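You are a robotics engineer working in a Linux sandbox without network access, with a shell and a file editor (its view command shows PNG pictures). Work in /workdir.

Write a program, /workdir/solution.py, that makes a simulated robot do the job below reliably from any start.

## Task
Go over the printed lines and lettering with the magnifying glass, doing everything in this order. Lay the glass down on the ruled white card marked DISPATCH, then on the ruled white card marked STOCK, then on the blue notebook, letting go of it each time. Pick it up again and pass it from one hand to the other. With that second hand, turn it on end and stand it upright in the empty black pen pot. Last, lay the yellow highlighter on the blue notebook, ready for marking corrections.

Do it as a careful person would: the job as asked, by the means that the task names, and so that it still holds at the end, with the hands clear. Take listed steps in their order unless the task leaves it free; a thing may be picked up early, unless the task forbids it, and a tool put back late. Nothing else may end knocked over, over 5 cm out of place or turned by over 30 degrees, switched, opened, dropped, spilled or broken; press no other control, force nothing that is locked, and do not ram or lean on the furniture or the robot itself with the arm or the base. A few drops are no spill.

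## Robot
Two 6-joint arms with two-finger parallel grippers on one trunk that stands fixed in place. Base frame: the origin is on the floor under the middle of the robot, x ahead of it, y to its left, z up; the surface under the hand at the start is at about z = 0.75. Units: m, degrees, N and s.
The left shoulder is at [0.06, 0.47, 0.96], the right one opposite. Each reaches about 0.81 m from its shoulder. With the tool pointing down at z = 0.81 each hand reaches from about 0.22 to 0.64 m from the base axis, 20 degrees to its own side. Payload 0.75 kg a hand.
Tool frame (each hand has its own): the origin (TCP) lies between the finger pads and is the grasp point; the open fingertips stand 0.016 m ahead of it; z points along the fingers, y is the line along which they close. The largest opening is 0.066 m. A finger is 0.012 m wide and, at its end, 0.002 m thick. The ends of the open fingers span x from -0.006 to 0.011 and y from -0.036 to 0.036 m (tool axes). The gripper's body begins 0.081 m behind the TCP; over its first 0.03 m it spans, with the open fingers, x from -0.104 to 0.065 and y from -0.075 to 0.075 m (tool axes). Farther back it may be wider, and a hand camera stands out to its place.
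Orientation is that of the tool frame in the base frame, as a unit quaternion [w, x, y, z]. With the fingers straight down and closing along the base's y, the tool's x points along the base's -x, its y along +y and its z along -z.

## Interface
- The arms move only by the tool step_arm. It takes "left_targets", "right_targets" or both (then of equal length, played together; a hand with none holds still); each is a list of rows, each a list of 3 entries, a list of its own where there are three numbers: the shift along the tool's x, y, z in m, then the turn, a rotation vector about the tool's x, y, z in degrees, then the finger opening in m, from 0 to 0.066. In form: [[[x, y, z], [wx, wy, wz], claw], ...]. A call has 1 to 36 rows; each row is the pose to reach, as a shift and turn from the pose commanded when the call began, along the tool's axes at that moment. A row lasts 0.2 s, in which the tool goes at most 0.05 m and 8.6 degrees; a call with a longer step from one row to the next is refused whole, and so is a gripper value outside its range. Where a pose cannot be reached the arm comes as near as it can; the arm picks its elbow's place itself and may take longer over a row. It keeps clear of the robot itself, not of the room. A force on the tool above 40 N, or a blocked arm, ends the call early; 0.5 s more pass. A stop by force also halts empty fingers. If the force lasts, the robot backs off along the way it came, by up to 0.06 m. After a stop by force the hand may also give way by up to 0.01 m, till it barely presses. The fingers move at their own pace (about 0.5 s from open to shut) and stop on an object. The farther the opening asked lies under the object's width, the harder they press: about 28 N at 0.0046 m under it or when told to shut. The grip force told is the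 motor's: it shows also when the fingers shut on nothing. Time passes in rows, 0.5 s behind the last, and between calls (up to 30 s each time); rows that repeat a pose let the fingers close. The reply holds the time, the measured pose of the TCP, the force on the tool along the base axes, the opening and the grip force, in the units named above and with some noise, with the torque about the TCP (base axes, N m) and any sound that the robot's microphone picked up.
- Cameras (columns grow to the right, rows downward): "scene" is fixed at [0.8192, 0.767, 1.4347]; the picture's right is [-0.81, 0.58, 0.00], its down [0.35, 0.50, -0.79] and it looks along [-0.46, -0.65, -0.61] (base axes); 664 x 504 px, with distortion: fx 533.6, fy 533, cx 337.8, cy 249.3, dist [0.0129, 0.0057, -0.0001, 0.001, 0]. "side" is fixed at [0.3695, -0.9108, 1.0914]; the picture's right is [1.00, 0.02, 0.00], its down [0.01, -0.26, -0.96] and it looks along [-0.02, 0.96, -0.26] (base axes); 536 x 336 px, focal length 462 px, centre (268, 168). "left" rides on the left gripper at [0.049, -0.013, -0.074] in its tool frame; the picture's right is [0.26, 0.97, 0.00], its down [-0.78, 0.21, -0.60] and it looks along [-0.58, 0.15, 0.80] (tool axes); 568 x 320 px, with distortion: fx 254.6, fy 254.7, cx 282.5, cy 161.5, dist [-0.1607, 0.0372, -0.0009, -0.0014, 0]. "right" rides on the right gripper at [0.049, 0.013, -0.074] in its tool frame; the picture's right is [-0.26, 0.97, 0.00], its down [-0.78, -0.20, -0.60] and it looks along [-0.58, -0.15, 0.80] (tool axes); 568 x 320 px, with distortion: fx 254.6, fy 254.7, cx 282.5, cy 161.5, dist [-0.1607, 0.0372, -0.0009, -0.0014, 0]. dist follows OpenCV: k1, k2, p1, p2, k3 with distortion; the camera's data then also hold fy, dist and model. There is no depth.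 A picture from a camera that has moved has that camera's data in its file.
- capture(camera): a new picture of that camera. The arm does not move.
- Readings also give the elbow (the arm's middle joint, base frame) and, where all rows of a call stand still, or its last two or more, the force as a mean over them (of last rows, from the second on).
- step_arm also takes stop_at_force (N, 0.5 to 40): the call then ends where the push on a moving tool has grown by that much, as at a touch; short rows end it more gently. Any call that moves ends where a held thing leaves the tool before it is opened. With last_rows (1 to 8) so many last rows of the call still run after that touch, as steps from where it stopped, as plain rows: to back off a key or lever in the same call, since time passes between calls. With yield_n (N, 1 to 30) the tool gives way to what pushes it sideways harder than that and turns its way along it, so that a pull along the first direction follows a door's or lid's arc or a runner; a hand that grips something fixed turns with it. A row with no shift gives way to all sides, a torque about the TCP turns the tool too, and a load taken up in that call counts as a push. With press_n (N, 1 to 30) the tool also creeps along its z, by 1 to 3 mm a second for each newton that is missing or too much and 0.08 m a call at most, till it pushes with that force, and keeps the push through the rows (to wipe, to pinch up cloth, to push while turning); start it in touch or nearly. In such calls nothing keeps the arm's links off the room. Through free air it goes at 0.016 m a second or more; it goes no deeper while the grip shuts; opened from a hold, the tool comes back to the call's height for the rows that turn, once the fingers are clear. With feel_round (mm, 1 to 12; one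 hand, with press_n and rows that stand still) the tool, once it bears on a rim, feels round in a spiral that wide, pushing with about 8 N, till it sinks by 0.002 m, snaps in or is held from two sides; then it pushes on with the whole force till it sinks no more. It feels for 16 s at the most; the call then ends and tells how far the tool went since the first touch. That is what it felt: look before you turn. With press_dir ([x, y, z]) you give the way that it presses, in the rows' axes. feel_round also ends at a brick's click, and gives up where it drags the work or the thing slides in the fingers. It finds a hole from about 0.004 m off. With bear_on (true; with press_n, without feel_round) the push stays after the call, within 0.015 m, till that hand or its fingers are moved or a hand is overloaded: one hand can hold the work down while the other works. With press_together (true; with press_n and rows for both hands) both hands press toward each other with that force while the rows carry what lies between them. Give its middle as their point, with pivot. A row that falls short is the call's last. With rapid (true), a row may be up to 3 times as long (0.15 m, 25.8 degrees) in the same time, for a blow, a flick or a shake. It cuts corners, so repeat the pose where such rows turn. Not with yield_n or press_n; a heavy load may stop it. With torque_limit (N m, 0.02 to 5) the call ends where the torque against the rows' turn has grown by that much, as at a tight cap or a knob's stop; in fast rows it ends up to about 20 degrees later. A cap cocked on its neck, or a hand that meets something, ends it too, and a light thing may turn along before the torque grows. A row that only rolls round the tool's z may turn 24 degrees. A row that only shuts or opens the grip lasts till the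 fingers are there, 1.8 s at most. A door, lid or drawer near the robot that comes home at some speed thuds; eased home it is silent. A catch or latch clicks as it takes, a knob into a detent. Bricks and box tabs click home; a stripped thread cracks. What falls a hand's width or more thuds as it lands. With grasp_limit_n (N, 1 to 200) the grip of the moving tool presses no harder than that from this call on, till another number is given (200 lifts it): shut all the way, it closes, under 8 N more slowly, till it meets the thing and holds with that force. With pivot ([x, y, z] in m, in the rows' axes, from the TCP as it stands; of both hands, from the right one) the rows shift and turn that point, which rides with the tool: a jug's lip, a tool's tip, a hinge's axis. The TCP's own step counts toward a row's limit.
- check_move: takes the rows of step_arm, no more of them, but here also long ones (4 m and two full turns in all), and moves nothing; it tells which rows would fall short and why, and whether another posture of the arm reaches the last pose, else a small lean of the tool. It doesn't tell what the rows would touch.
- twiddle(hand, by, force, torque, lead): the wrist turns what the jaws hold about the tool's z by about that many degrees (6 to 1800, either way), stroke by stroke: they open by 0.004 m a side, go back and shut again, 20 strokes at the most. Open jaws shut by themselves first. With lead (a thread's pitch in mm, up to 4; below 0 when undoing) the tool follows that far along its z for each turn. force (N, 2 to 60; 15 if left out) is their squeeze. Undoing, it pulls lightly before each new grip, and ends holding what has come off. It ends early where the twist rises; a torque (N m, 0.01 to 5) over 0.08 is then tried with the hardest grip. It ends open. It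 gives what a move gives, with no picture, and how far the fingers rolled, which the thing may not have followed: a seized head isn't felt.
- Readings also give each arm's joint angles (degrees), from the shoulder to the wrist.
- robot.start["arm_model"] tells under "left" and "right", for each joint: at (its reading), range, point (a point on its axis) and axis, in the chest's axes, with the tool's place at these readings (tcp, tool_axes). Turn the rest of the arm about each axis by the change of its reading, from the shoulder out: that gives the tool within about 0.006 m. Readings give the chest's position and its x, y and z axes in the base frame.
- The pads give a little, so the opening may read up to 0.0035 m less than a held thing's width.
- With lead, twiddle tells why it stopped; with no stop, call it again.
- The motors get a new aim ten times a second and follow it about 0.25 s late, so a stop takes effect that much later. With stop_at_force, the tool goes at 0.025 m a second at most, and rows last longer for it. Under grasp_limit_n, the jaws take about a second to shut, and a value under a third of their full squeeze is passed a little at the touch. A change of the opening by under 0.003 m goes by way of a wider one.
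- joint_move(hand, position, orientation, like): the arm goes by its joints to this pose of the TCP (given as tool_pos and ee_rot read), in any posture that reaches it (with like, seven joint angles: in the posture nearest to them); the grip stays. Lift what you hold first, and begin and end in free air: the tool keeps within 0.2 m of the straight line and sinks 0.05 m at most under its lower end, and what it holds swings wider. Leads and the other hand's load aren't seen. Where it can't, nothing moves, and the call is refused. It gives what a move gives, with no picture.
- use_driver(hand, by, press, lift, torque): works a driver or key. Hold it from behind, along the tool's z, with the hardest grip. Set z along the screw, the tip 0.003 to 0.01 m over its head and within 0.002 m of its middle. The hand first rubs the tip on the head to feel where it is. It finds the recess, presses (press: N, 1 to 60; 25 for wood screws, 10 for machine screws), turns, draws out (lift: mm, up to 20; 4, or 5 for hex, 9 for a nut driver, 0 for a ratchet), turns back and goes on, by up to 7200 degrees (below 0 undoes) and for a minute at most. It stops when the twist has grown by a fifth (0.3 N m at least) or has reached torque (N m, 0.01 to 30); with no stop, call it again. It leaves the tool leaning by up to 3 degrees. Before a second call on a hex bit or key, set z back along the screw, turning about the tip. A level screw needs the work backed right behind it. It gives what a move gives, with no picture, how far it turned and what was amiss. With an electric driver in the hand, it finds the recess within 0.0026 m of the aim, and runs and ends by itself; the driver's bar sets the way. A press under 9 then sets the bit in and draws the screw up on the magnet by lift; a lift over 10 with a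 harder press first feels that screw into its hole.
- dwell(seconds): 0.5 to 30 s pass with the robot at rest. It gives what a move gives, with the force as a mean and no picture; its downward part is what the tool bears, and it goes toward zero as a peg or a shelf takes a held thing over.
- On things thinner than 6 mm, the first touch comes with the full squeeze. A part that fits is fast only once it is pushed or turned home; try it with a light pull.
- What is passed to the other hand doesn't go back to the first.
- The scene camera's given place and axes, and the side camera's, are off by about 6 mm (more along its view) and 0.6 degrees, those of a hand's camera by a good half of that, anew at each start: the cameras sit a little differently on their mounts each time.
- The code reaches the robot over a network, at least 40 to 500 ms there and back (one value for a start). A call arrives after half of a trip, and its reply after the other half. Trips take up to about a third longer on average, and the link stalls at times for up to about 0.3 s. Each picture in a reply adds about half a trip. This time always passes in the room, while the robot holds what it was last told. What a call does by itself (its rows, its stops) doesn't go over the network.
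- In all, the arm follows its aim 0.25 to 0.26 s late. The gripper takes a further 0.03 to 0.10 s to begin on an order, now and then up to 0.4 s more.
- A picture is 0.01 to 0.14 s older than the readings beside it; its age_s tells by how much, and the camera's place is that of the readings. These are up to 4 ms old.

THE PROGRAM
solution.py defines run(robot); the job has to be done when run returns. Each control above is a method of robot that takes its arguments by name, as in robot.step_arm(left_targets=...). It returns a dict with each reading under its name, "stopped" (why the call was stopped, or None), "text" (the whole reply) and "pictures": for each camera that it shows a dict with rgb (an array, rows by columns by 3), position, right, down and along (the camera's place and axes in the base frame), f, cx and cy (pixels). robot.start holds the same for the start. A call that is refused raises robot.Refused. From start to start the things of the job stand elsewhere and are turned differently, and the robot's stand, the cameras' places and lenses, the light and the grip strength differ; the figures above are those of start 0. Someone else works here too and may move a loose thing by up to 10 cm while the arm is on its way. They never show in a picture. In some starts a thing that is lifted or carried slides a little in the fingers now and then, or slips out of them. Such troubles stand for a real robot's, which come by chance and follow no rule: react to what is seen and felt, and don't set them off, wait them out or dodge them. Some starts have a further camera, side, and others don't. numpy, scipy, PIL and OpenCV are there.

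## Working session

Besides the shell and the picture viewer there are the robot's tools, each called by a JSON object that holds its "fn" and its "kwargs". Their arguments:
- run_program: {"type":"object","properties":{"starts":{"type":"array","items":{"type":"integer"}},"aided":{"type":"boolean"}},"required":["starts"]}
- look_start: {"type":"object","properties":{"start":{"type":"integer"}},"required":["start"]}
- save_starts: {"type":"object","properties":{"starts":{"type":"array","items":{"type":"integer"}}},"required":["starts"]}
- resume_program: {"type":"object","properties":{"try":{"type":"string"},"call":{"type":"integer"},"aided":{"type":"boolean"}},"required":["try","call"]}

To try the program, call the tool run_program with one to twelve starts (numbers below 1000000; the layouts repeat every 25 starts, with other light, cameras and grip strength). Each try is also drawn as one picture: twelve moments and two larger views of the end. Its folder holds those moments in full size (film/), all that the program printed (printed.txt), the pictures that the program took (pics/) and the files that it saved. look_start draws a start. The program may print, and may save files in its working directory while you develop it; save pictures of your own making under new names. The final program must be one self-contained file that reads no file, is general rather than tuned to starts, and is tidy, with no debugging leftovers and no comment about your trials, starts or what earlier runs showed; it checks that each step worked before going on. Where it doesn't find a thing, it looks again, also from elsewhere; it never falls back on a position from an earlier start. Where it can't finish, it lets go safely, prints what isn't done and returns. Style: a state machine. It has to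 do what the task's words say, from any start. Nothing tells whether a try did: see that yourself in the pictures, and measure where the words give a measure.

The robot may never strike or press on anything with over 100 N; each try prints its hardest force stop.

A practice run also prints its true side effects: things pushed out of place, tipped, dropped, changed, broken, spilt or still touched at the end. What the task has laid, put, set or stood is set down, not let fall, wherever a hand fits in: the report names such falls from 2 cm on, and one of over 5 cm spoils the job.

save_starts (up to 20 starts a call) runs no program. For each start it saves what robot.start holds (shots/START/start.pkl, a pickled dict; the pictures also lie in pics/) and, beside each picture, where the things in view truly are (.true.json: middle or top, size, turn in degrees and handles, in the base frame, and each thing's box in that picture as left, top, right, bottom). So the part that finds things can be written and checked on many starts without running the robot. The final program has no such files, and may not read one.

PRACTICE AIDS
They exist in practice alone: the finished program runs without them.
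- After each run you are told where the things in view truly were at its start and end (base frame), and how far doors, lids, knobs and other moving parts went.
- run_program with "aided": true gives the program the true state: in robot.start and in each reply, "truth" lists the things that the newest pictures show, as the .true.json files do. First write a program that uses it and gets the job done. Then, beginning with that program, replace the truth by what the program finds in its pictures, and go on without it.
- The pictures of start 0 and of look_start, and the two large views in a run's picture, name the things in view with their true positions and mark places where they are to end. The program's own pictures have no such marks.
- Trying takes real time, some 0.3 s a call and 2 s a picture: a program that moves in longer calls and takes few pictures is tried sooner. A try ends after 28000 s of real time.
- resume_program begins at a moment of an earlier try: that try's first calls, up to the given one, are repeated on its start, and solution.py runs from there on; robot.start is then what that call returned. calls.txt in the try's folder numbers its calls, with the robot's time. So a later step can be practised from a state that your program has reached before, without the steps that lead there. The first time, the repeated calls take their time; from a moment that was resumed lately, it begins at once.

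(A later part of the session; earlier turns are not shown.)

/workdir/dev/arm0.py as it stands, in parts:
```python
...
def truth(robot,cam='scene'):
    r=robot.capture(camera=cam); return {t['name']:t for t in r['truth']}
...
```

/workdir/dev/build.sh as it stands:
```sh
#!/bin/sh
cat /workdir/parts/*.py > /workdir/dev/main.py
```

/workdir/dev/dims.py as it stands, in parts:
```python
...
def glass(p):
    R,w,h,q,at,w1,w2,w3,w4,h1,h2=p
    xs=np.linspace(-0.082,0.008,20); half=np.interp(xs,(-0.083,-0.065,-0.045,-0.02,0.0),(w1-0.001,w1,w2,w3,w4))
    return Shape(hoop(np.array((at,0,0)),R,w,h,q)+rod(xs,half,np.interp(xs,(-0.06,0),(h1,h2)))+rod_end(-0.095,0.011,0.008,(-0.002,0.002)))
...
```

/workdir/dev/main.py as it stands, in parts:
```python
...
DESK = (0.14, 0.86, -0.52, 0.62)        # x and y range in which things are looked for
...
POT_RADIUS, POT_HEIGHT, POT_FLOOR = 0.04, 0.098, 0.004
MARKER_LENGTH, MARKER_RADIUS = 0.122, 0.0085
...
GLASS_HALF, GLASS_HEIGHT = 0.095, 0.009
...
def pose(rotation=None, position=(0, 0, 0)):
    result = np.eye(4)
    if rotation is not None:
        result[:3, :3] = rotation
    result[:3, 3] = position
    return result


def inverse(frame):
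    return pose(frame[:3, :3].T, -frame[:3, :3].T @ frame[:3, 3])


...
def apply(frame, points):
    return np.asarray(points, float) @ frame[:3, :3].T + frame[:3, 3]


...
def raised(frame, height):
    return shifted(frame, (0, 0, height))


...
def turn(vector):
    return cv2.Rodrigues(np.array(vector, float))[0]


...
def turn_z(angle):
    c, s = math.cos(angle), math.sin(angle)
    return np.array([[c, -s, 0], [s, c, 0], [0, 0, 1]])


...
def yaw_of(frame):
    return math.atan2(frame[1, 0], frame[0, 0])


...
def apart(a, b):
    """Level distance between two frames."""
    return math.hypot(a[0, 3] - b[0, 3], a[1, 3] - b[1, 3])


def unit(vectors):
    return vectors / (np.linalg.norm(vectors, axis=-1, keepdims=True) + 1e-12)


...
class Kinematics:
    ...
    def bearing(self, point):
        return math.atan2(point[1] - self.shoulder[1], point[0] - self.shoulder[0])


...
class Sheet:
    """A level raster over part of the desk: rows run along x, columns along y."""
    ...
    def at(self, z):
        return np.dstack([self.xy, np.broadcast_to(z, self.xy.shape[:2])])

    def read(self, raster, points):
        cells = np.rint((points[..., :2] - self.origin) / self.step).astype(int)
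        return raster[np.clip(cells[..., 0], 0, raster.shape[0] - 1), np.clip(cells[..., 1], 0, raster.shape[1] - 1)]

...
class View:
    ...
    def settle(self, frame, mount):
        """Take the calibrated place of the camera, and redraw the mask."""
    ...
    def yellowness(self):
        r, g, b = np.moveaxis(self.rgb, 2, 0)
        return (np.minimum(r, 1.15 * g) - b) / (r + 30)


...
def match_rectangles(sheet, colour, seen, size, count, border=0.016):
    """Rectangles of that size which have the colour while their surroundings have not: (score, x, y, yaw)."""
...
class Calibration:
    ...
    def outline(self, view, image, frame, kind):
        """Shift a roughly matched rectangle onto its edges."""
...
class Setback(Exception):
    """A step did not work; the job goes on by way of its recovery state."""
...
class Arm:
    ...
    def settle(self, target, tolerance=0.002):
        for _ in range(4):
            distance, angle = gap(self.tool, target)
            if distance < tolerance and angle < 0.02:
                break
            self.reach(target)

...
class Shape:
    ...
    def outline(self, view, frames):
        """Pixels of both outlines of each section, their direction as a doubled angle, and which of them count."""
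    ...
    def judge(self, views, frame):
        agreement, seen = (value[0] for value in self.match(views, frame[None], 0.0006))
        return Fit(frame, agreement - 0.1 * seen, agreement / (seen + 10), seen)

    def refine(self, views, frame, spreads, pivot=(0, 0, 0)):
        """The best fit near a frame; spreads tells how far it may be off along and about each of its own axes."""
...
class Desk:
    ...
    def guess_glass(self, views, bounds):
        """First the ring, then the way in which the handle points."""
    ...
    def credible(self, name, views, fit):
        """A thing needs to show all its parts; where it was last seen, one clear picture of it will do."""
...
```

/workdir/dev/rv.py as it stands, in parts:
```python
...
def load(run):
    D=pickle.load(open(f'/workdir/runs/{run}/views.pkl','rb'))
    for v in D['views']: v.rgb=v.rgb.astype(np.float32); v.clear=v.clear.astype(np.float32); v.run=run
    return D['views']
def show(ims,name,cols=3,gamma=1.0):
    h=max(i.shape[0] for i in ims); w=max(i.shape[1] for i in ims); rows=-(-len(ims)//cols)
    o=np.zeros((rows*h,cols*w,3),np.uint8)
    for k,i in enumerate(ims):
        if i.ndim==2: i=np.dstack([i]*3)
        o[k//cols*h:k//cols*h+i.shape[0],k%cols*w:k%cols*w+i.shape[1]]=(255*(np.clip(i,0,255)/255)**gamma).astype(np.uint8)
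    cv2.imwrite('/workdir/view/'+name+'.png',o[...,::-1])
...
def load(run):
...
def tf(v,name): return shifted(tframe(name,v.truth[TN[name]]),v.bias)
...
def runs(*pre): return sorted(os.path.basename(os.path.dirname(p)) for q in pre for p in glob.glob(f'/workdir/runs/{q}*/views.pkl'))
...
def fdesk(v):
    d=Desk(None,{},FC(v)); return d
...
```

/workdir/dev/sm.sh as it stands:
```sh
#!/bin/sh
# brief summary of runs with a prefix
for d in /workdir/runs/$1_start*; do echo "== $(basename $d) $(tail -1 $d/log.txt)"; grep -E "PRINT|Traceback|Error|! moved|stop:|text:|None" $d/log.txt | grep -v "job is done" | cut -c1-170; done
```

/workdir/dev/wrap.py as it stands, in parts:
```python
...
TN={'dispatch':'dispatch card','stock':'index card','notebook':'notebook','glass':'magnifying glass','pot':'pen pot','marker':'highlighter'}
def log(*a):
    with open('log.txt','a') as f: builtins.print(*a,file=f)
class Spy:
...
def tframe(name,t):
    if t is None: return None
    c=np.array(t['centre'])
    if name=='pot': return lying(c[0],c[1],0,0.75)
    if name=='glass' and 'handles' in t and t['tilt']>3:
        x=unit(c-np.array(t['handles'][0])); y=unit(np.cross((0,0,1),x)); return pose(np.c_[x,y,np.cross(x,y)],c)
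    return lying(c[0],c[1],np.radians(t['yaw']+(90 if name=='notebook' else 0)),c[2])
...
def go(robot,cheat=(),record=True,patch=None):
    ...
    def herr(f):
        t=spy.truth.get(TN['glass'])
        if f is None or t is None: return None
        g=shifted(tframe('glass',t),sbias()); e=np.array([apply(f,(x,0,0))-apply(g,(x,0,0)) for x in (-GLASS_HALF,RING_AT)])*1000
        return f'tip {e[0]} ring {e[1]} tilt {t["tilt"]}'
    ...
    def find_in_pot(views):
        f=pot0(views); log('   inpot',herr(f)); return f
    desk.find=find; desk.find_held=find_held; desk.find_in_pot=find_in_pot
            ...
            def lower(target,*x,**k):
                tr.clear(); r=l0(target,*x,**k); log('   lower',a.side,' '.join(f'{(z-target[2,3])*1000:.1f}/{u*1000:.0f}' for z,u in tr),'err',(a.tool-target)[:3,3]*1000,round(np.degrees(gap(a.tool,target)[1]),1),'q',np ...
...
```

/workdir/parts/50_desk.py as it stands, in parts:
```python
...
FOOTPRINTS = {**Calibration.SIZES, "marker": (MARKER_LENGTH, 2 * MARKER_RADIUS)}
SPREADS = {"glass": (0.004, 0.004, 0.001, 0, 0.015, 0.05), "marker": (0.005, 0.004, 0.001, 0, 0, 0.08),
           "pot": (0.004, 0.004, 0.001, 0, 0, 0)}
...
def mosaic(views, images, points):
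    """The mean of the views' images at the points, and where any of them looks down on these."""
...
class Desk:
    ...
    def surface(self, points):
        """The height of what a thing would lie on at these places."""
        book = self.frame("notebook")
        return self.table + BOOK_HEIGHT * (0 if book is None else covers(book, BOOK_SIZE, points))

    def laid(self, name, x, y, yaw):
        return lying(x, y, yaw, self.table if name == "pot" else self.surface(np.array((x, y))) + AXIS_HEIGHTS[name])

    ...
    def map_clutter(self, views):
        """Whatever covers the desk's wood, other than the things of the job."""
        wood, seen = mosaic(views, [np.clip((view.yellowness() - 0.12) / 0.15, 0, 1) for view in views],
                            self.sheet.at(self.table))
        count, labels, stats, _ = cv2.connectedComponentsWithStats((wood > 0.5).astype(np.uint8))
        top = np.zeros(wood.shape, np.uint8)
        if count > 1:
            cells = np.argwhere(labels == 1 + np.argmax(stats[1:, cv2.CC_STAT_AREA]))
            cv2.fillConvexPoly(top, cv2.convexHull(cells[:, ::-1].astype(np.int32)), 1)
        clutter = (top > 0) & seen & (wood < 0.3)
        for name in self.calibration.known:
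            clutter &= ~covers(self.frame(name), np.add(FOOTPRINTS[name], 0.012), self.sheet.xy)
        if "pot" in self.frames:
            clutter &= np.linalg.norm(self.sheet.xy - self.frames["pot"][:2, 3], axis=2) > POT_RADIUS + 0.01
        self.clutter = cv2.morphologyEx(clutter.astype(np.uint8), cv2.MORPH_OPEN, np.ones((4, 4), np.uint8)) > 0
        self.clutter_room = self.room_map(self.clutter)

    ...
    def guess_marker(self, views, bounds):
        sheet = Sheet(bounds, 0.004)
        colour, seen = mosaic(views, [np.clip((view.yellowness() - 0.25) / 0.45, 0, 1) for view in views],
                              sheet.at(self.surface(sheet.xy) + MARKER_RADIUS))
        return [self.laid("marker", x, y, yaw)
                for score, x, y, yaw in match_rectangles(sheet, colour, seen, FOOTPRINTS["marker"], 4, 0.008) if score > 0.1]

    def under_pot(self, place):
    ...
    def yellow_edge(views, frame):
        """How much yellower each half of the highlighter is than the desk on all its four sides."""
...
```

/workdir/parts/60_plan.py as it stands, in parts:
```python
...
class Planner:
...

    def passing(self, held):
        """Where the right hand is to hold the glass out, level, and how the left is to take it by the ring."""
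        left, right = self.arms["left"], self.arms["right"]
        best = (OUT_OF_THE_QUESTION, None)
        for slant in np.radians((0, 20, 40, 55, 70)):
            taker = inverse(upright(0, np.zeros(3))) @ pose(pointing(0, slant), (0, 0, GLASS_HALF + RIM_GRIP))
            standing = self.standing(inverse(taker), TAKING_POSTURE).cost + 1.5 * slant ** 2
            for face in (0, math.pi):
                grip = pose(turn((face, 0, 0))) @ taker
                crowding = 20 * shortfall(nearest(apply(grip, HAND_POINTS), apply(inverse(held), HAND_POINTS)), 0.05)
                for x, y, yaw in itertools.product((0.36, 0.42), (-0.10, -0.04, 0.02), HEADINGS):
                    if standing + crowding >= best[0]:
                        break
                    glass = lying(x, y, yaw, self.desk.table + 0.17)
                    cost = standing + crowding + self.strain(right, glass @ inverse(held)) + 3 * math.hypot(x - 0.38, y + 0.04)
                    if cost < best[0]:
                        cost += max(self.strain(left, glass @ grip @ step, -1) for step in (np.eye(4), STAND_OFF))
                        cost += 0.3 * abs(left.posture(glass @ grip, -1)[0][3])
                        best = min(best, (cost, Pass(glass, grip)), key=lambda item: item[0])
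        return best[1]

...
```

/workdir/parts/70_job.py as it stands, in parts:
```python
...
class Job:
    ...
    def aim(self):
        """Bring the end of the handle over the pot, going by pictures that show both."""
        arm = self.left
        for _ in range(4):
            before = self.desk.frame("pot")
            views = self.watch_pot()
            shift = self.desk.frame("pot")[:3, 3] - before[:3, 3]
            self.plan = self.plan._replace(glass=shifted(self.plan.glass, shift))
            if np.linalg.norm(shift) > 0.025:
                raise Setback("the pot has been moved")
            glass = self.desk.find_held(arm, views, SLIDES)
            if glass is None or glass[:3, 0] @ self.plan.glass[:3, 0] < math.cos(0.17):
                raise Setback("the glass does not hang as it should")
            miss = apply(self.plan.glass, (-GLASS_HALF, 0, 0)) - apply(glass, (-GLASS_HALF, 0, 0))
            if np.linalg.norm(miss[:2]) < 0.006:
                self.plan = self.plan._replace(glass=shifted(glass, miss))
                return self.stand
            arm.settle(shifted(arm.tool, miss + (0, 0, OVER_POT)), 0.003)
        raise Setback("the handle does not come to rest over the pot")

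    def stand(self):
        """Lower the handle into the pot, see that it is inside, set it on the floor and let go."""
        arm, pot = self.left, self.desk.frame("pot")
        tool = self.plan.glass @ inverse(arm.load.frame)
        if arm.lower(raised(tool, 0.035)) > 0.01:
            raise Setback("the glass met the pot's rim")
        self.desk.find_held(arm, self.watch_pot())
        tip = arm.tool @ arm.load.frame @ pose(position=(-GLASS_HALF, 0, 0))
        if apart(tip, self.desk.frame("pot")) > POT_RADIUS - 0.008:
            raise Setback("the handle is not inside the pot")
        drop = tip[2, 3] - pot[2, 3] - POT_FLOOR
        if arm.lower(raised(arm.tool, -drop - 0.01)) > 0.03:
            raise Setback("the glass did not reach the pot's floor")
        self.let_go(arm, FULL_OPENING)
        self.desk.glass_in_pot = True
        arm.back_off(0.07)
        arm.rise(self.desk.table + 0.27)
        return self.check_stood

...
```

View /workdir/view/a.png

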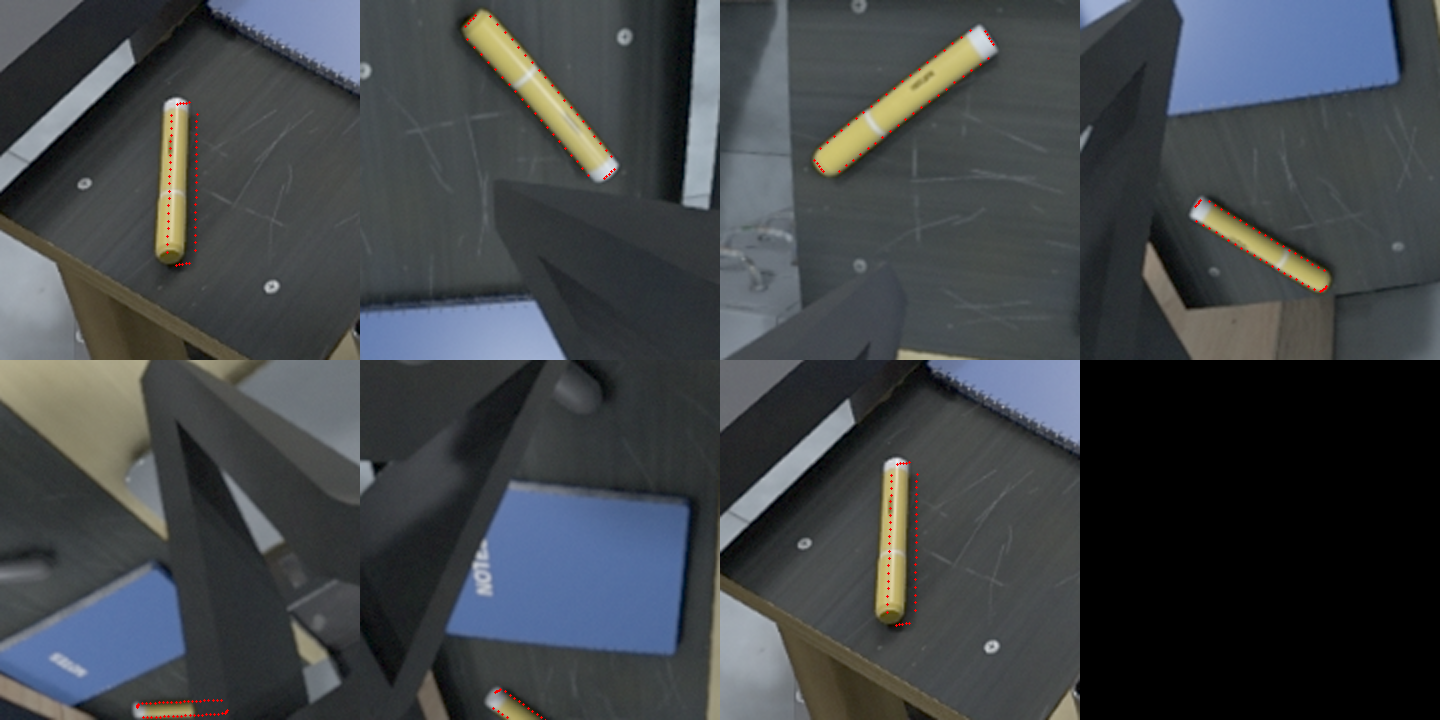

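```bash
cd /workdir; python - <<'E'
def sub(f,a,b):
    s=open(f).read(); assert s.count(a)==1,(f,a,s.count(a)); open(f,'w').write(s.replace(a,b))
sub('parts/50_desk.py','''        sheet = Sheet(bounds, 0.004)
        colour, seen = mosaic(views, [np.clip((view.yellowness() - 0.25) / 0.45, 0, 1) for view in views],
                              sheet.at(self.surface(sheet.xy) + MARKER_RADIUS))
        return [self.laid("marker", x, y, yaw)
                for score, x, y, yaw in match_rectangles(sheet, colour, seen, FOOTPRINTS["marker"], 4, 0.008) if score > 0.1]
''','''        """Yellow bars, at several strengths of yellow, since that depends on the light and on the ground."""
        sheet, guesses = Sheet(bounds, 0.004), []
        yellow, seen = mosaic(views, [np.maximum(view.yellowness(), 0) for view in views],
                              sheet.at(self.surface(sheet.xy) + MARKER_RADIUS))
        for low in (0.4, 0.25, 0.05):
            for score, x, y, yaw in match_rectangles(sheet, np.clip((yellow - low) / 0.25, 0, 1), seen,
                                                     FOOTPRINTS["marker"], 2, 0.008):
                frame = self.laid("marker", x, y, yaw)
                if score > 0.08 and all(apart(frame, other) > 0.007 for other in guesses):
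                    guesses.append(frame)
        return guesses
''')
E
sh dev/build.sh; cd dev; cat > t18.py <<'E'
from rv import *
import sys
for run in runs(*sys.argv[1:]):
    V=load(run); S=[]
    for v in V:
        if v.state!='survey': break
        S.append(v)
    out=[]; base=[v.rgb.copy() for v in S]
    for cast in ((1,1,1),(0.88,1,1.18),(1.1,1,0.8)):
        for v,b in zip(S,base): v.rgb=np.clip(b*np.float32(cast),0,255)
        v=S[-1]; d=fdesk(v); t=tf(v,'marker'); G=d.guess_marker(S,DESK)
        d.frames['pot']=tf(v,'pot'); d.map_clutter(S)
        out.append(f"{len(G)} {min([apart(g,t)*1000 for g in G],default=99):3.0f} y{d.yellow_edge(S,t):.2f} c{d.clutter.sum()}")
    print(run,' | '.join(out),flush=True)
E
python t18.py 015 016 017 018 024
```

```text
015_start1 2   3 y0.38 c4888 | 2   7 y0.37 c0 | 4   3 y0.30 c1764
015_start2 3   5 y0.43 c5837 | 2   5 y0.36 c0 | 4   5 y0.34 c1571
015_start3 3   5 y0.43 c2035 | 2  10 y0.35 c0 | 5   5 y0.36 c4231
015_start4 3   4 y0.43 c6038 | 3   3 y0.40 c0 | 4   4 y0.33 c1658
015_start5 3   4 y0.45 c5961 | 2   4 y0.35 c0 | 3   4 y0.37 c3026
015_start6 3  11 y0.32 c4932 | 2  11 y0.34 c1736 | 4  11 y0.24 c1699
016_start10 3   2 y0.42 c6084 | 3   2 y0.37 c246 | 5   2 y0.33 c3459
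016_start11 3  11 y0.44 c6760 | 2  11 y0.34 c1164 | 4   3 y0.36 c3521
016_start12 3   5 y0.39 c6074 | 2   3 y0.35 c96 | 4   3 y0.31 c5305
016_start13 3   7 y0.40 c6224 | 2   7 y0.33 c0 | 4   7 y0.34 c4336
016_start14 3   1 y0.42 c3162 | 2   1 y0.32 c180 | 3   1 y0.35 c2872
016_start15 3  12 y0.47 c6977 | 4   4 y0.39 c0 | 4  12 y0.37 c4705
016_start7 3   9 y0.43 c5450 | 2   9 y0.28 c169 | 4   4 y0.43 c4638
016_start8 3   9 y0.36 c7416 | 2   9 y0.35 c252 | 4   9 y0.30 c3108
016_start9 3   1 y0.45 c6060 | 2   1 y0.31 c42 | 3   5 y0.35 c7527
017_start10 3   5 y0.34 c6188 | 3   5 y0.35 c1303 | 5   5 y0.26 c605
017_start16 3   7 y0.43 c4700 | 2   2 y0.35 c0 | 4   7 y0.35 c702
017_start17 3   6 y0.29 c8056 | 3   6 y0.34 c1782 | 4   6 y0.21 c675
017_start19 3  12 y0.37 c5466 | 3  12 y0.38 c3032 | 4  12 y0.28 c803
017_start20 3  12 y0.32 c3264 | 2  12 y0.25 c229 | 4  12 y0.28 c1680
017_start9 3   2 y0.46 c5803 | 2   2 y0.32 c34 | 4   2 y0.36 c7872
018_start19 3  12 y0.35 c5377 | 3  12 y0.38 c3068 | 4  12 y0.26 c986
018_start21 3   3 y0.48 c5414 | 3   3 y0.40 c1360 | 4   3 y0.37 c900
018_start22 3   7 y0.26 c4816 | 2   9 y0.27 c0 | 5   7 y0.20 c2300
018_start23 3   5 y0.46 c5156 | 2   8 y0.33 c0 | 3   5 y0.38 c4697
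018_start24 3   5 y0.36 c2910 | 2   5 y0.31 c0 | 4   5 y0.28 c4683
024_start107 3   9 y0.44 c5696 | 2   9 y0.34 c0 | 4   9 y0.36 c2468
024_start115 3   5 y0.40 c6478 | 2   5 y0.27 c111 | 3   5 y0.36 c6215
024_start126 2   4 y0.36 c4824 | 2   4 y0.33 c0 | 4   4 y0.29 c3624
024_start127 3   4 y0.42 c6043 | 2   4 y0.28 c0 | 3   4 y0.42 c5351
024_start128 2   4 y0.44 c2568 | 2   4 y0.29 c37 | 3   9 y0.36 c3862
024_start129 3   6 y0.46 c5683 | 2   6 y0.32 c43 | 4   6 y0.42 c6899
```

```bash
cd /workdir; python - <<'E'
def sub(f,a,b):
    s=open(f).read(); assert s.count(a)==1,(f,a,s.count(a)); open(f,'w').write(s.replace(a,b))
sub('parts/50_desk.py','''        wood, seen = mosaic(views, [np.clip((view.yellowness() - 0.12) / 0.15, 0, 1) for view in views],
                            self.sheet.at(self.table))
''','''        yellow, seen = mosaic(views, [np.clip(view.yellowness(), -0.2, 0.6) for view in views], self.sheet.at(self.table))
        grey, brown = np.percentile(yellow[seen], (25, 92))
        wood = (yellow - grey) / (brown - grey) * seen
''')
sub('parts/50_desk.py','(wood > 0.5).astype','(wood > 0.6).astype')
sub('parts/50_desk.py','(wood < 0.3)','(wood < 0.42)')
sub('parts/50_desk.py','"marker": (0.005, 0.004','"marker": (0.007, 0.004')
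E
sh dev/build.sh; cd dev; cat > t19.py <<'E'
from rv import *
import sys
ims=[]
for run in ('024_start115','017_start17','018_start22','016_start9'):
    V=load(run); S=[]
    for v in V:
        if v.state!='survey': break
        S.append(v)
    out=[]; base=[v.rgb.copy() for v in S]
    d=fdesk(S[-1]); rgb=np.dstack([mosaic(S,[v.rgb[...,c].copy() for v in S],d.sheet.at(d.table))[0] for c in range(3)]); ims.append(255*(rgb/255)**0.6)
    for cast in ((1,1,1),(0.88,1,1.18),(1.1,1,0.8)):
        for v,b in zip(S,base): v.rgb=np.clip(b*np.float32(cast),0,255)
        v=S[-1]; d=fdesk(v); d.frames['pot']=tf(v,'pot'); d.map_clutter(S); im=ims[-1 if cast[0]==1 else -2 if cast[0]<1 else -3].copy(); im[d.clutter]=(255,0,0); ims.append(im)
show(ims,'a',4)
E
python t19.py
```

```text
(no output)
```

View /workdir/view/a.png

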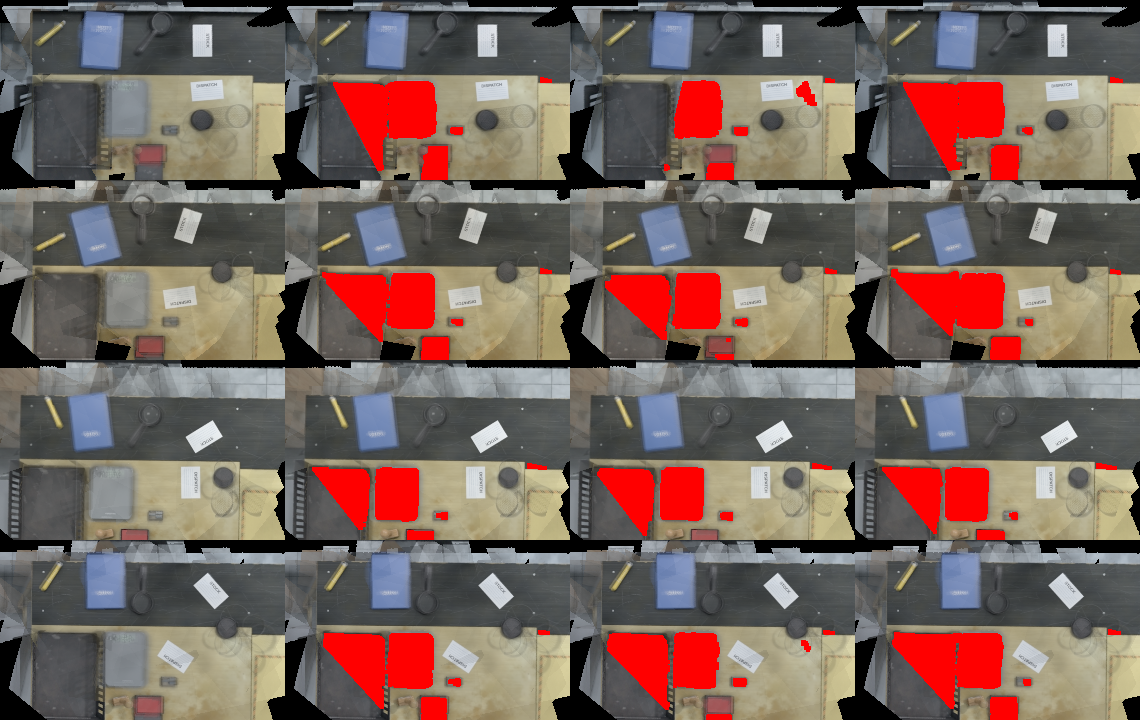

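```bash
cd /workdir; python - <<'E'
def sub(f,a,b):
    s=open(f).read(); assert s.count(a)==1,(f,a,s.count(a)); open(f,'w').write(s.replace(a,b))
sub('parts/60_plan.py','''    def passing(self, held):''','''    def propped(self, glass):
        """The upright glass with its foot on the pot's floor and its neck against the rim, so that it can't topple."""
        pot = self.desk.frame("pot")[:3, 3]
        inward = -turn_z(self.arms["left"].kin.bearing(pot))[:, 0]
        foot, neck = pot + 0.008 * inward + (0, 0, POT_FLOOR), pot + (POT_RADIUS - 0.011) * inward + (0, 0, POT_HEIGHT)
        rotation = turn(np.cross(glass[:3, 0], unit(neck - foot))) @ glass[:3, :3]
        return pose(rotation, foot + GLASS_HALF * rotation[:, 0])

    def passing(self, held):''')
sub('parts/70_job.py','''        tip = arm.tool @ arm.load.frame @ pose(position=(-GLASS_HALF, 0, 0))
        if apart(tip, self.desk.frame("pot")) > POT_RADIUS - 0.008:
            raise Setback("the handle is not inside the pot")
        drop = tip[2, 3] - pot[2, 3] - POT_FLOOR
        if arm.lower(raised(arm.tool, -drop - 0.01)) > 0.03:
''','''        glass = arm.tool @ arm.load.frame
        if apart(glass @ pose(position=(-GLASS_HALF, 0, 0)), self.desk.frame("pot")) > POT_RADIUS - 0.008:
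            raise Setback("the handle is not inside the pot")
        tool = self.planner.propped(glass) @ inverse(arm.load.frame)
        arm.settle(raised(tool, 0.028), 0.003)
        if arm.lower(raised(tool, -0.01)) > 0.03:
''')
sub('parts/70_job.py','arm, pot = self.left, self.desk.frame("pot")\n        tool = self.plan','arm = self.left\n        tool = self.plan')
sub('dev/wrap.py',"""f=pot0(views); log('   inpot',herr(f)); return f""","""f=pot0(views); log('   inpot',herr(f),lean()); return f
    def lean():
        t=spy.truth.get(TN['glass']); p=spy.truth.get(TN['pot'])
        if not t or not p: return ''
        g=tframe('glass',t); return f'LEAN {np.degrees(np.arccos(g[2,0])):.0f} way {np.degrees(yaw_of(g)):.0f} normal {np.degrees(np.arctan2(g[1,2],g[0,2])):.0f} foot {(apply(g,(-GLASS_HALF,0,0))-p["centre"])[:2]*1000}'""")
E
sh dev/build.sh
```

```text
(no output)
```

{"fn": "run_program", "kwargs": {"starts": [130,131,133,136], "aided": true}}

```text
start 130: the program ran to its end; ended at 481 s after 239 calls; force stops 0; side effects: none; picture: runs/025_start130/film.png
truly, at the start (base frame, m): magnifying glass middle [0.312, 0.074, 0.759], turned -132.0 degrees; dispatch card middle [0.54, 0.229, 0.75], turned 5.0 degrees; index card middle [0.296, 0.298, 0.75], turned 158.0 degrees; notebook middle [0.305, -0.161, 0.756], turned -88.0 degrees; pen pot middle [0.452, 0.353, 0.799], turned -113.0 degrees; highlighter middle [0.289, -0.33, 0.758], turned 38.0 degrees; letter scale tare button middle [0.479, -0.07, 0.769], slid to -0.0 (shut 0.0, open 0.002); letter scale middle [0.565, -0.015, 0.759], turned -90.0 degrees; letter tray middle [0.635, -0.25, 0.782], turned -90.0 degrees
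truly, at the end (base frame, m): magnifying glass middle [0.428, 0.36, 0.842], turned 154.0 degrees; dispatch card middle [0.522, 0.242, 0.75], turned 4.0 degrees; index card middle [0.299, 0.299, 0.75], turned 158.0 degrees; notebook middle [0.306, -0.161, 0.756], turned -88.0 degrees; pen pot middle [0.451, 0.353, 0.799], turned -113.0 degrees; highlighter middle [0.303, -0.166, 0.771], turned 14.0 degrees
truly, parts that move: letter scale tare button slides from 0 (shut) to 2 (open) mm: -0 at the start, -0 to -0 on the way, -0 at the end; socket switch turns from -7 (shut) to 7 (open) degrees: -7 at the start, -7 to -7 on the way, -7 at the end
Setback: the glass slipped out of the left hand
Setback: the glass is no longer seen where it was
The job is done.

start 131: the program ran to its end; ended at 411 s after 221 calls; force stops 0; side effects: none; picture: runs/025_start131/film.png
truly, at the start (base frame, m): magnifying glass middle [0.328, 0.096, 0.759], turned -7.0 degrees; dispatch card middle [0.563, 0.15, 0.75], turned -3.0 degrees; index card middle [0.363, 0.249, 0.75], turned -116.0 degrees; notebook middle [0.333, -0.094, 0.756], turned -66.0 degrees; pen pot middle [0.602, 0.266, 0.799], turned -128.0 degrees; highlighter middle [0.363, -0.317, 0.758], turned -126.0 degrees; letter scale tare button middle [0.529, -0.07, 0.769], slid to -0.0 (shut 0.0, open 0.002); letter scale middle [0.615, -0.015, 0.759], turned -90.0 degrees
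truly, at the end (base frame, m): magnifying glass middle [0.579, 0.274, 0.842], turned 152.0 degrees; dispatch card middle [0.561, 0.152, 0.75], turned -3.0 degrees; index card middle [0.362, 0.249, 0.75], turned -115.0 degrees; notebook middle [0.332, -0.094, 0.756], turned -66.0 degrees; pen pot middle [0.6, 0.267, 0.799], turned -128.0 degrees; highlighter middle [0.329, -0.101, 0.771], turned 15.0 degrees
truly, parts that move: letter scale tare button slides from 0 (shut) to 2 (open) mm: -0 at the start, -0 to -0 on the way, -0 at the end
The job is done.

start 133: the program ran to its end; ended at 455 s after 252 calls; force stops 0; side effects: none; picture: runs/025_start133/film.png
truly, at the start (base frame, m): magnifying glass middle [0.335, 0.153, 0.759], turned -180.0 degrees; dispatch card middle [0.52, 0.209, 0.75], turned 11.0 degrees; index card middle [0.384, 0.359, 0.75], turned -102.0 degrees; notebook middle [0.366, -0.013, 0.756], turned -94.0 degrees; pen pot middle [0.551, 0.354, 0.799], turned -75.0 degrees; highlighter middle [0.436, -0.181, 0.758], turned -170.0 degrees; letter scale tare button middle [0.529, -0.02, 0.769], slid to -0.0 (shut 0.0, open 0.002)
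truly, at the end (base frame, m): magnifying glass middle [0.528, 0.357, 0.842], turned 160.0 degrees; dispatch card middle [0.517, 0.202, 0.75], turned 11.0 degrees; index card middle [0.384, 0.359, 0.75], turned -101.0 degrees; notebook middle [0.366, -0.013, 0.756], turned -94.0 degrees; pen pot middle [0.551, 0.354, 0.799], turned -75.0 degrees; highlighter middle [0.362, -0.017, 0.771], turned -180.0 degrees
truly, parts that move: letter scale tare button slides from 0 (shut) to 2 (open) mm: -0 at the start, -0 to -0 on the way, -0 at the end
Setback: the glass slipped out of the left hand
Setback: the glass slipped out of the left hand
The job is done.

start 136: the program ran to its end; ended at 452 s after 226 calls; force stops 0; side effects: none; picture: runs/025_start136/film.png
truly, at the start (base frame, m): magnifying glass middle [0.329, 0.135, 0.759], turned 50.0 degrees; dispatch card middle [0.49, 0.231, 0.75], turned 71.0 degrees; index card middle [0.29, 0.21, 0.75], turned -90.0 degrees; notebook middle [0.336, -0.107, 0.756], turned 11.0 degrees; pen pot middle [0.601, 0.43, 0.799], turned -142.0 degrees; highlighter middle [0.281, -0.306, 0.758], turned 12.0 degrees; letter scale tare button middle [0.479, -0.07, 0.769], slid to -0.0 (shut 0.0, open 0.002); letter scale middle [0.565, -0.015, 0.759], turned -90.0 degrees; strip of staples middle [0.652, 0.146, 0.753], turned -90.0 degrees
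truly, at the end (base frame, m): magnifying glass middle [0.575, 0.427, 0.842], turned 164.0 degrees; dispatch card middle [0.491, 0.231, 0.75], turned 71.0 degrees; index card middle [0.29, 0.21, 0.75], turned -90.0 degrees; notebook middle [0.336, -0.107, 0.756], turned 11.0 degrees; pen pot middle [0.599, 0.43, 0.799], turned -143.0 degrees; highlighter middle [0.34, -0.114, 0.771], turned 90.0 degrees
truly, parts that move: letter scale tare button slides from 0 (shut) to 2 (open) mm: -0 at the start, -0 to -0 on the way, -0 at the end; second socket switch turns from -7 (shut) to 7 (open) degrees: 7 at the start, 7 to 7 on the way, 7 at the end; socket switch turns from -7 (shut) to 7 (open) degrees: -7 at the start, -7 to -7 on the way, -7 at the end
Setback: the glass slipped out of the left hand
The job is done.
```

```bash
cd /workdir; sh dev/sm.sh 025; for d in runs/025_*; do awk '/^stand/{p=1} /^locate done=4/{p=0} p' $d/log.txt | grep "lower\|inpot\|moved" | cut -c1-200; done
```

```text
== 025_start130 end call 239 t 480.7 cpu 143
   find pot None err None ([0.452, 0.353, 0.799], 0)
   ! moved dispatch card [0.54, 0.229, 0.75] 5.0 -> [0.529, 0.236, 0.75] 5.0
   ! moved dispatch card [0.529, 0.236, 0.75] 5.0 -> [0.522, 0.242, 0.75] 4.0
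PRINT Setback: the glass slipped out of the left hand
   find glass None err None ([0.288, 0.126, 0.759], 0)
   find glass None err None ([0.288, 0.126, 0.759], 0)
PRINT Setback: the glass is no longer seen where it was
   find glass None err None ([0.288, 0.126, 0.759], 0)
== 025_start131 end call 221 t 411.1 cpu 135
   find marker None err None ([0.329, -0.101, 0.771], 0)
== 025_start133 end call 252 t 454.4 cpu 140
   ! moved dispatch card [0.52, 0.209, 0.75] 11.0 -> [0.517, 0.202, 0.75] 11.0
   stop: 102 stopped in row 1 (left hand): the held thing left the tool; the commanded pose is now the measured one
PRINT Setback: the glass slipped out of the left hand
   stop: 119 stopped in row 5 (left hand): the held thing left the tool; the commanded pose is now the measured one
PRINT Setback: the glass slipped out of the left hand
== 025_start136 end call 226 t 451.9 cpu 138
   stop: 43 stopped in row 5 (left hand): the held thing left the tool; the commanded pose is now the measured one
PRINT Setback: the glass slipped out of the left hand
   ! moved envelope button [0.834, 0.62, 0.753] -91.0 -> [0.873, 0.619, 0.758] -91.0
   lower left 99.7/3 87.5/4 80.2/6 63.8/5 48.1/6 31.6/6 15.7/7 5.1/6 0.2/6 err [-0.1 -0.6  0.2] 0.2 q [   6   -4  123 -139  -37  108]
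   lower left 32.2/6 15.8/4 9.1/9 8.6/12 8.0/-0 err [-1.6 -0.6  8. ] 0.3 q [   3   -8  142 -100  -29   62]
   inpot tip [ 0.1 -1.1 -4.5] ring [ 0.8  1.2 -4.7] tilt 97 LEAN 25 way 153 normal -27 foot [ 12.3 -10.7]
   lower left 84.0/5 71.1/5 58.5/6 42.3/5 26.6/5 10.6/5 5.0/5 -0.4/3 err [ 0.8  0.8 -0.4] 0.4 q [  12   28   77 -147  -53  110]
   lower left 32.0/1 24.0/1 10.1/4 6.5/4 6.2/10 5.7/14 5.0/5 err [ 0.5 -0.1  5. ] 0.4 q [  12   21  103 -121  -33   75]
   inpot tip [ 1.  -4.6 -3.7] ring [ 1.4  0.6 -4.7] tilt 101 LEAN 24 way 152 normal -28 foot [ 12.6 -10.8]
   lower left 104.7/4 93.4/5 86.7/6 73.0/5 56.6/6 39.8/7 24.4/7 9.4/5 4.7/4 0.8/6 err [ 0.1 -0.2  0.8] 0.6 q [   3   14   99 -139  -41  117]
   lower left 36.7/5 19.4/4 10.1/7 9.8/11 8.9/2 err [-1.1  0.3  8.9] 0.5 q [  0   8 122 -96 -29  68]
   inpot tip [-2.2 -2.7 -1. ] ring [2.9 1.5 0.4] tilt 97 LEAN 24 way 162 normal -18 foot [14.4 -8.8]
   lower left 79.2/4 74.4/5 62.0/4 45.0/1 30.8/7 13.9/5 6.0/6 -0.3/6 err [ 0.4  1.2 -0.3] 0.3 q [  -3   18   95 -146  -39  127]
   lower left 36.8/3 24.2/5 9.5/5 7.8/8 7.4/12 6.8/4 err [-0.3  0.2  6.8] 0.4 q [  -4   13  115 -107  -23   84]
   inpot tip [-3.6 -4.4 -3.4] ring [-0.6  3.2 -3.2] tilt 95 LEAN 25 way 166 normal -14 foot [ 15.1 -12.8]
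```

```bash
cd /workdir; python - <<'E'
def sub(f,a,b):
    s=open(f).read(); assert s.count(a)==1,(f,a,s.count(a)); open(f,'w').write(s.replace(a,b))
s=open('parts/60_plan.py').read(); i=s.index('    def propped'); j=s.index('    def passing(self'); open('parts/60_plan.py','w').write(s[:i]+s[j:])
sub('parts/70_job.py','''        glass = arm.tool @ arm.load.frame
        if apart(glass @ pose(position=(-GLASS_HALF, 0, 0)), self.desk.frame("pot")) > POT_RADIUS - 0.008:
            raise Setback("the handle is not inside the pot")
        tool = self.planner.propped(glass) @ inverse(arm.load.frame)
        arm.settle(raised(tool, 0.028), 0.003)
        if arm.lower(raised(tool, -0.01)) > 0.03:
''','''        tip, pot = arm.tool @ arm.load.frame @ pose(position=(-GLASS_HALF, 0, 0)), self.desk.frame("pot")
        if apart(tip, pot) > POT_RADIUS - 0.008:
            raise Setback("the handle is not inside the pot")
        drop = tip[2, 3] - pot[2, 3] - POT_FLOOR
        if arm.lower(raised(arm.tool, -drop - 0.01)) > 0.03:
''')
E
sh dev/build.sh; sed -n 18,85p runs/025_start130/log.txt | cut -c1-180
```

```text
   cal dispatch [-0.   1.8  1.2  0.9] stock [ 0.2  0.4  1.2 -0. ] notebook [ 3.7 -3.1  7.4 -0. ] tab 0.7509 [-1.6 -0.1 -0.2  3.5  0.4  0.8] [-0.1  0.  -0.1  1.3 -0.5 -2. ]
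locate done=0 call=28 t=67 cpu=60
   look 13 left dn
   find glass [315.2  74.8 759.4] err [3.2 0.8 0.4 0.7] 
choose_grip done=0 call=30 t=101 cpu=63
   grip left [ 20.8   0.  -97.8] 1 ['dispatch', 'stock', 'notebook']
grasp done=0 call=30 t=101 cpu=63
   look 14 left n
   find glass [318.7  72.1 758.1] err [ 6.7 -1.9 -0.9 -3.2] 
   lower left 49.7/2 34.7/4 21.5/5 4.9/5 -0.7/5 err [-0.6  1.5 -0.7] 0.6 q [ 53  39  90  12  51 -94]
   claw left 0.0498 -> 0.0171
carry done=0 call=42 t=125 cpu=65
   look 15 left ds
   look 16 scene dns
   find pot None err None ([0.452, 0.353, 0.799], 0)
lay done=0 call=48 t=137 cpu=71
   lower left 44.9/2 31.3/4 16.3/3 7.1/4 -0.6/5 err [ 0.1  1.5 -0.6] 0.3 q [ 34  51  67 -17  64  98]
   claw left 0.017 -> 0.0226
check_laid done=0 call=57 t=155 cpu=71
   ! moved dispatch card [0.54, 0.229, 0.75] 5.0 -> [0.529, 0.236, 0.75] 5.0
   look 17 left d
   find glass [534.5 225.5 758. ] err [-0.5  0.5 -1.   0.9] 
choose_grip done=1 call=59 t=157 cpu=74
   grip left [ 20.8   0.  -97.8] 1 ['stock', 'notebook']
grasp done=1 call=59 t=157 cpu=74
   look 18 left s
   find glass [538.6 222.8 757.5] err [ 3.6 -2.2 -1.5  5.7] 
   lower left 52.1/1 41.3/4 23.1/6 8.3/5 -1.5/3 err [-0.4  1.  -1.5] 0.1 q [ 34  52  64 -16  66 102]
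   claw left 0.0495 -> 0.017
carry done=1 call=70 t=179 cpu=77
   ! moved dispatch card [0.529, 0.236, 0.75] 5.0 -> [0.522, 0.242, 0.75] 4.0
   look 19 left 
   look 20 scene dns
   find pot [452.8 352.4 748.9] err [ 0.8 -0.6 -1.1  0. ] 
lay done=1 call=75 t=185 cpu=81
   lower left 54.0/6 38.5/5 22.4/5 5.7/5 -0.8/8 err [-0.6  0.7 -0.8] 0.6 q [ 44  23 123 -13  44 154]
   claw left 0.017 -> 0.0227
check_laid done=1 call=84 t=202 cpu=81
   look 21 left s
   find glass [296.9 292.2 759. ] err [ 0.9 -1.8 -0.   0.9] 
choose_grip done=2 call=86 t=204 cpu=84
   grip left [ 58.8   0.  -80.9] 1 ['notebook']
grasp done=2 call=86 t=204 cpu=84
   look 22 left s
   find glass [296.  291.5 757.7] err [-0.  -2.5 -1.3  0.4] 
   lower left 56.9/6 41.5/6 25.4/4 8.8/4 -0.8/6 err [-1.1  1.  -0.8] 0.3 q [ 51  35 107 -20  70 162]
   claw left 0.0503 -> 0.017
carry done=2 call=97 t=225 cpu=87
PRINT Setback: the glass slipped out of the left hand
recover done=2 call=98 t=228 cpu=87
locate done=2 call=101 t=233 cpu=87
   look 23 left ds
   find glass None err None ([0.288, 0.126, 0.759], 0)
   look 24 left s
   look 25 scene dns
   find pot [453.7 352.9 749.2] err [ 1.7 -0.1 -0.8  0. ] 
   find glass [295.  122.2 756. ] err [ 7.  -3.8 -3.   5. ] 
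choose_grip done=2 call=106 t=241 cpu=96
   grip left [-58.8   0.  -80.9] -1 ['notebook']
grasp done=2 call=106 t=241 cpu=96
   look 26 left 
   find glass None err None ([0.288, 0.126, 0.759], 0)
PRINT Setback: the glass is no longer seen where it was
recover done=2 call=110 t=255 cpu=98
locate done=2 call=113 t=262 cpu=98
   look 27 left n
   find glass [289.5 123.1 757.9] err [ 1.5 -2.9 -1.1  1. ] 
choose_grip done=2 call=115 t=266 cpu=101
```

```bash
cd /workdir; awk '$1>=55 && $1<=58 || $1>=67 && $1<=71' runs/025_start130/trace.txt | cut -c1-200; cd dev; cat > t16.py <<'E'
from rv import *
V=load('025_start130'); ims=[]
for i in (23,24,26,27):
    v=V[i]
    d=fdesk(v); d.frames={k:v.known[k] for k in('glass','pot','marker') if v.known[k] is not None}
    t=tf(v,'glass'); print(i,t[:3,3], v.known['glass'][:3,3])
    for g in d.guess_glass([v],DESK)[:2]+[t]:
        f=SHAPES['glass'].refine([v],g,SPREADS['glass']); print('  ',f.frame[:3,3],round(np.degrees(yaw_of(f.frame))),np.array(f[1:]),[np.array(p.judge([v],f.frame)[1:]) for p in PARTS['glass']],d.credible('glass',[v],f))
    im=(255*(v.rgb/255)**0.6).astype(np.uint8).copy()
    px,_,c=SHAPES['glass'].outline(v,t[None])
    for p in px[0][c[0]][::2]: cv2.circle(im,tuple(np.rint(p).astype(int).tolist()),0,(255,0,0),-1)
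    ims.append(im)
show(ims,'a',2)
E
python t16.py
```

```text
56 left 5 cmd [534.  211.  847.6] lag [ 7.4 -5.  29.1] [-2.  -2.6 -0.2] q [ 34.3  46.8  64.9 -16.4  71.8  96.2] qc [ 0.1 -2.8 -0.6  0.   0.1 -0.2] w 0.0495
57 left 2 cmd [534.  211.2 871.1] lag [ 6.3 -3.8 30.5] [-1.8 -2.9 -0. ] q [ 34.4  45.5  63.  -16.1  75.1  95.2] qc [-0.  -3.1 -0.4 -0.1  0.1  0.1] w 0.0495
58 left 7 cmd [533.6 215.1 958.3] lag [ 1.7  0.1 24. ] [-1.6 -2.3  0.8] q [ 21.9  33.1  67.7  18.5  72.7 103.5] qc [-0.2 -2.6  0.1  0.5 -0.3  0.3] w 0.0495
67 left 2 cmd [536.8 210.5 775.1] lag [ 2.3 -0.7  5.1] [-0.2 -0.6 -0.1] q [ 33.8  52.2  64.1 -15.6  65.8 102.3] qc [-0.  -0.4 -0.2 -0.2  0.   0. ] w 0.0495
69 left 5 cmd [537.  211.2 845.3] lag [ 9.  -5.3 33. ] [-2.  -2.8  0.4] q [ 33.9  48.6  62.5 -15.2  73.7 100.4] qc [-0.1 -2.9 -1.1  0.1  0.5  0. ] w 0.017
70 left 2 cmd [536.9 211.3 872.8] lag [ 7.8 -4.9 32.6] [-2.  -2.9  0. ] q [ 33.9  46.7  60.6 -15.   77.4  99.7] qc [-0.1 -2.8 -1.3  0.1  0.6 -0.1] w 0.017
71 left 3 cmd [534.  212.4 934.3] lag [ 3.6 -3.1 32.4] [-2.  -2.8 -0.3] q [ 33.9  43.6  54.3 -14.7  86.5  97.5] qc [ 0.  -3.  -0.8  0.   0.3 -0.3] w 0.017
23 [0.29 0.13 0.76] [0.29 0.29 0.76]
   [0.26 0.21 0.76] -38 [21.32  0.31 87.22] [array([21.65,  0.45, 48.22]), array([-0.34,  0.07, 39.  ])] False
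   [0.23 0.29 0.76] -77 [ 11.5    0.17 138.  ] [array([ 7.88,  0.16, 96.  ]), array([ 3.62,  0.15, 42.  ])] False
   [0.29 0.13 0.76] 77 [23.15  0.47 49.88] [array([23.15,  0.47, 49.88]), array([0., 0., 0.])] False
24 [0.29 0.13 0.76] [0.29 0.29 0.76]
   [0.31 0.12 0.76] 98 [27.7   0.42 72.96] [array([22.39,  0.46, 49.96]), array([ 5.31,  0.23, 23.  ])] True
   [0.61 0.46 0.76] -25 [ 20.06   0.23 138.  ] [array([ 9.44,  0.18, 96.  ]), array([10.61,  0.28, 42.  ])] False
   [0.29 0.12 0.76] 80 [25.12  0.45 59.18] [array([22.15,  0.45, 49.59]), array([2.97, 0.2 , 9.59])] False
26 [0.29 0.13 0.76] [0.3  0.12 0.76]
   [0.44 0.05 0.76] 93 [22.09  0.3  95.66] [array([ 4.28,  0.15, 56.75]), array([17.81,  0.44, 38.9 ])] False
   [0.45 0.05 0.76] 83 [21.57  0.32 81.64] [array([ 7.42,  0.22, 42.47]), array([14.15,  0.37, 39.17])] True
   [0.29 0.12 0.76] 74 [18.99  0.49 35.72] [array([0., 0., 0.]), array([18.99,  0.49, 35.72])] False
27 [0.29 0.13 0.76] [0.3  0.12 0.76]
   [0.29 0.12 0.76] 75 [45.86  0.57 85.75] [array([21.33,  0.46, 45.75]), array([24.53,  0.57, 40.  ])] True
   [0.27 0.01 0.76] -101 [22.01  0.3  96.98] [array([10.76,  0.23, 64.5 ]), array([11.25,  0.34, 32.48])] False
   [0.29 0.12 0.76] 77 [44.32  0.55 87.  ] [array([21.83,  0.47, 47.  ]), array([22.49,  0.53, 40.  ])] True
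```

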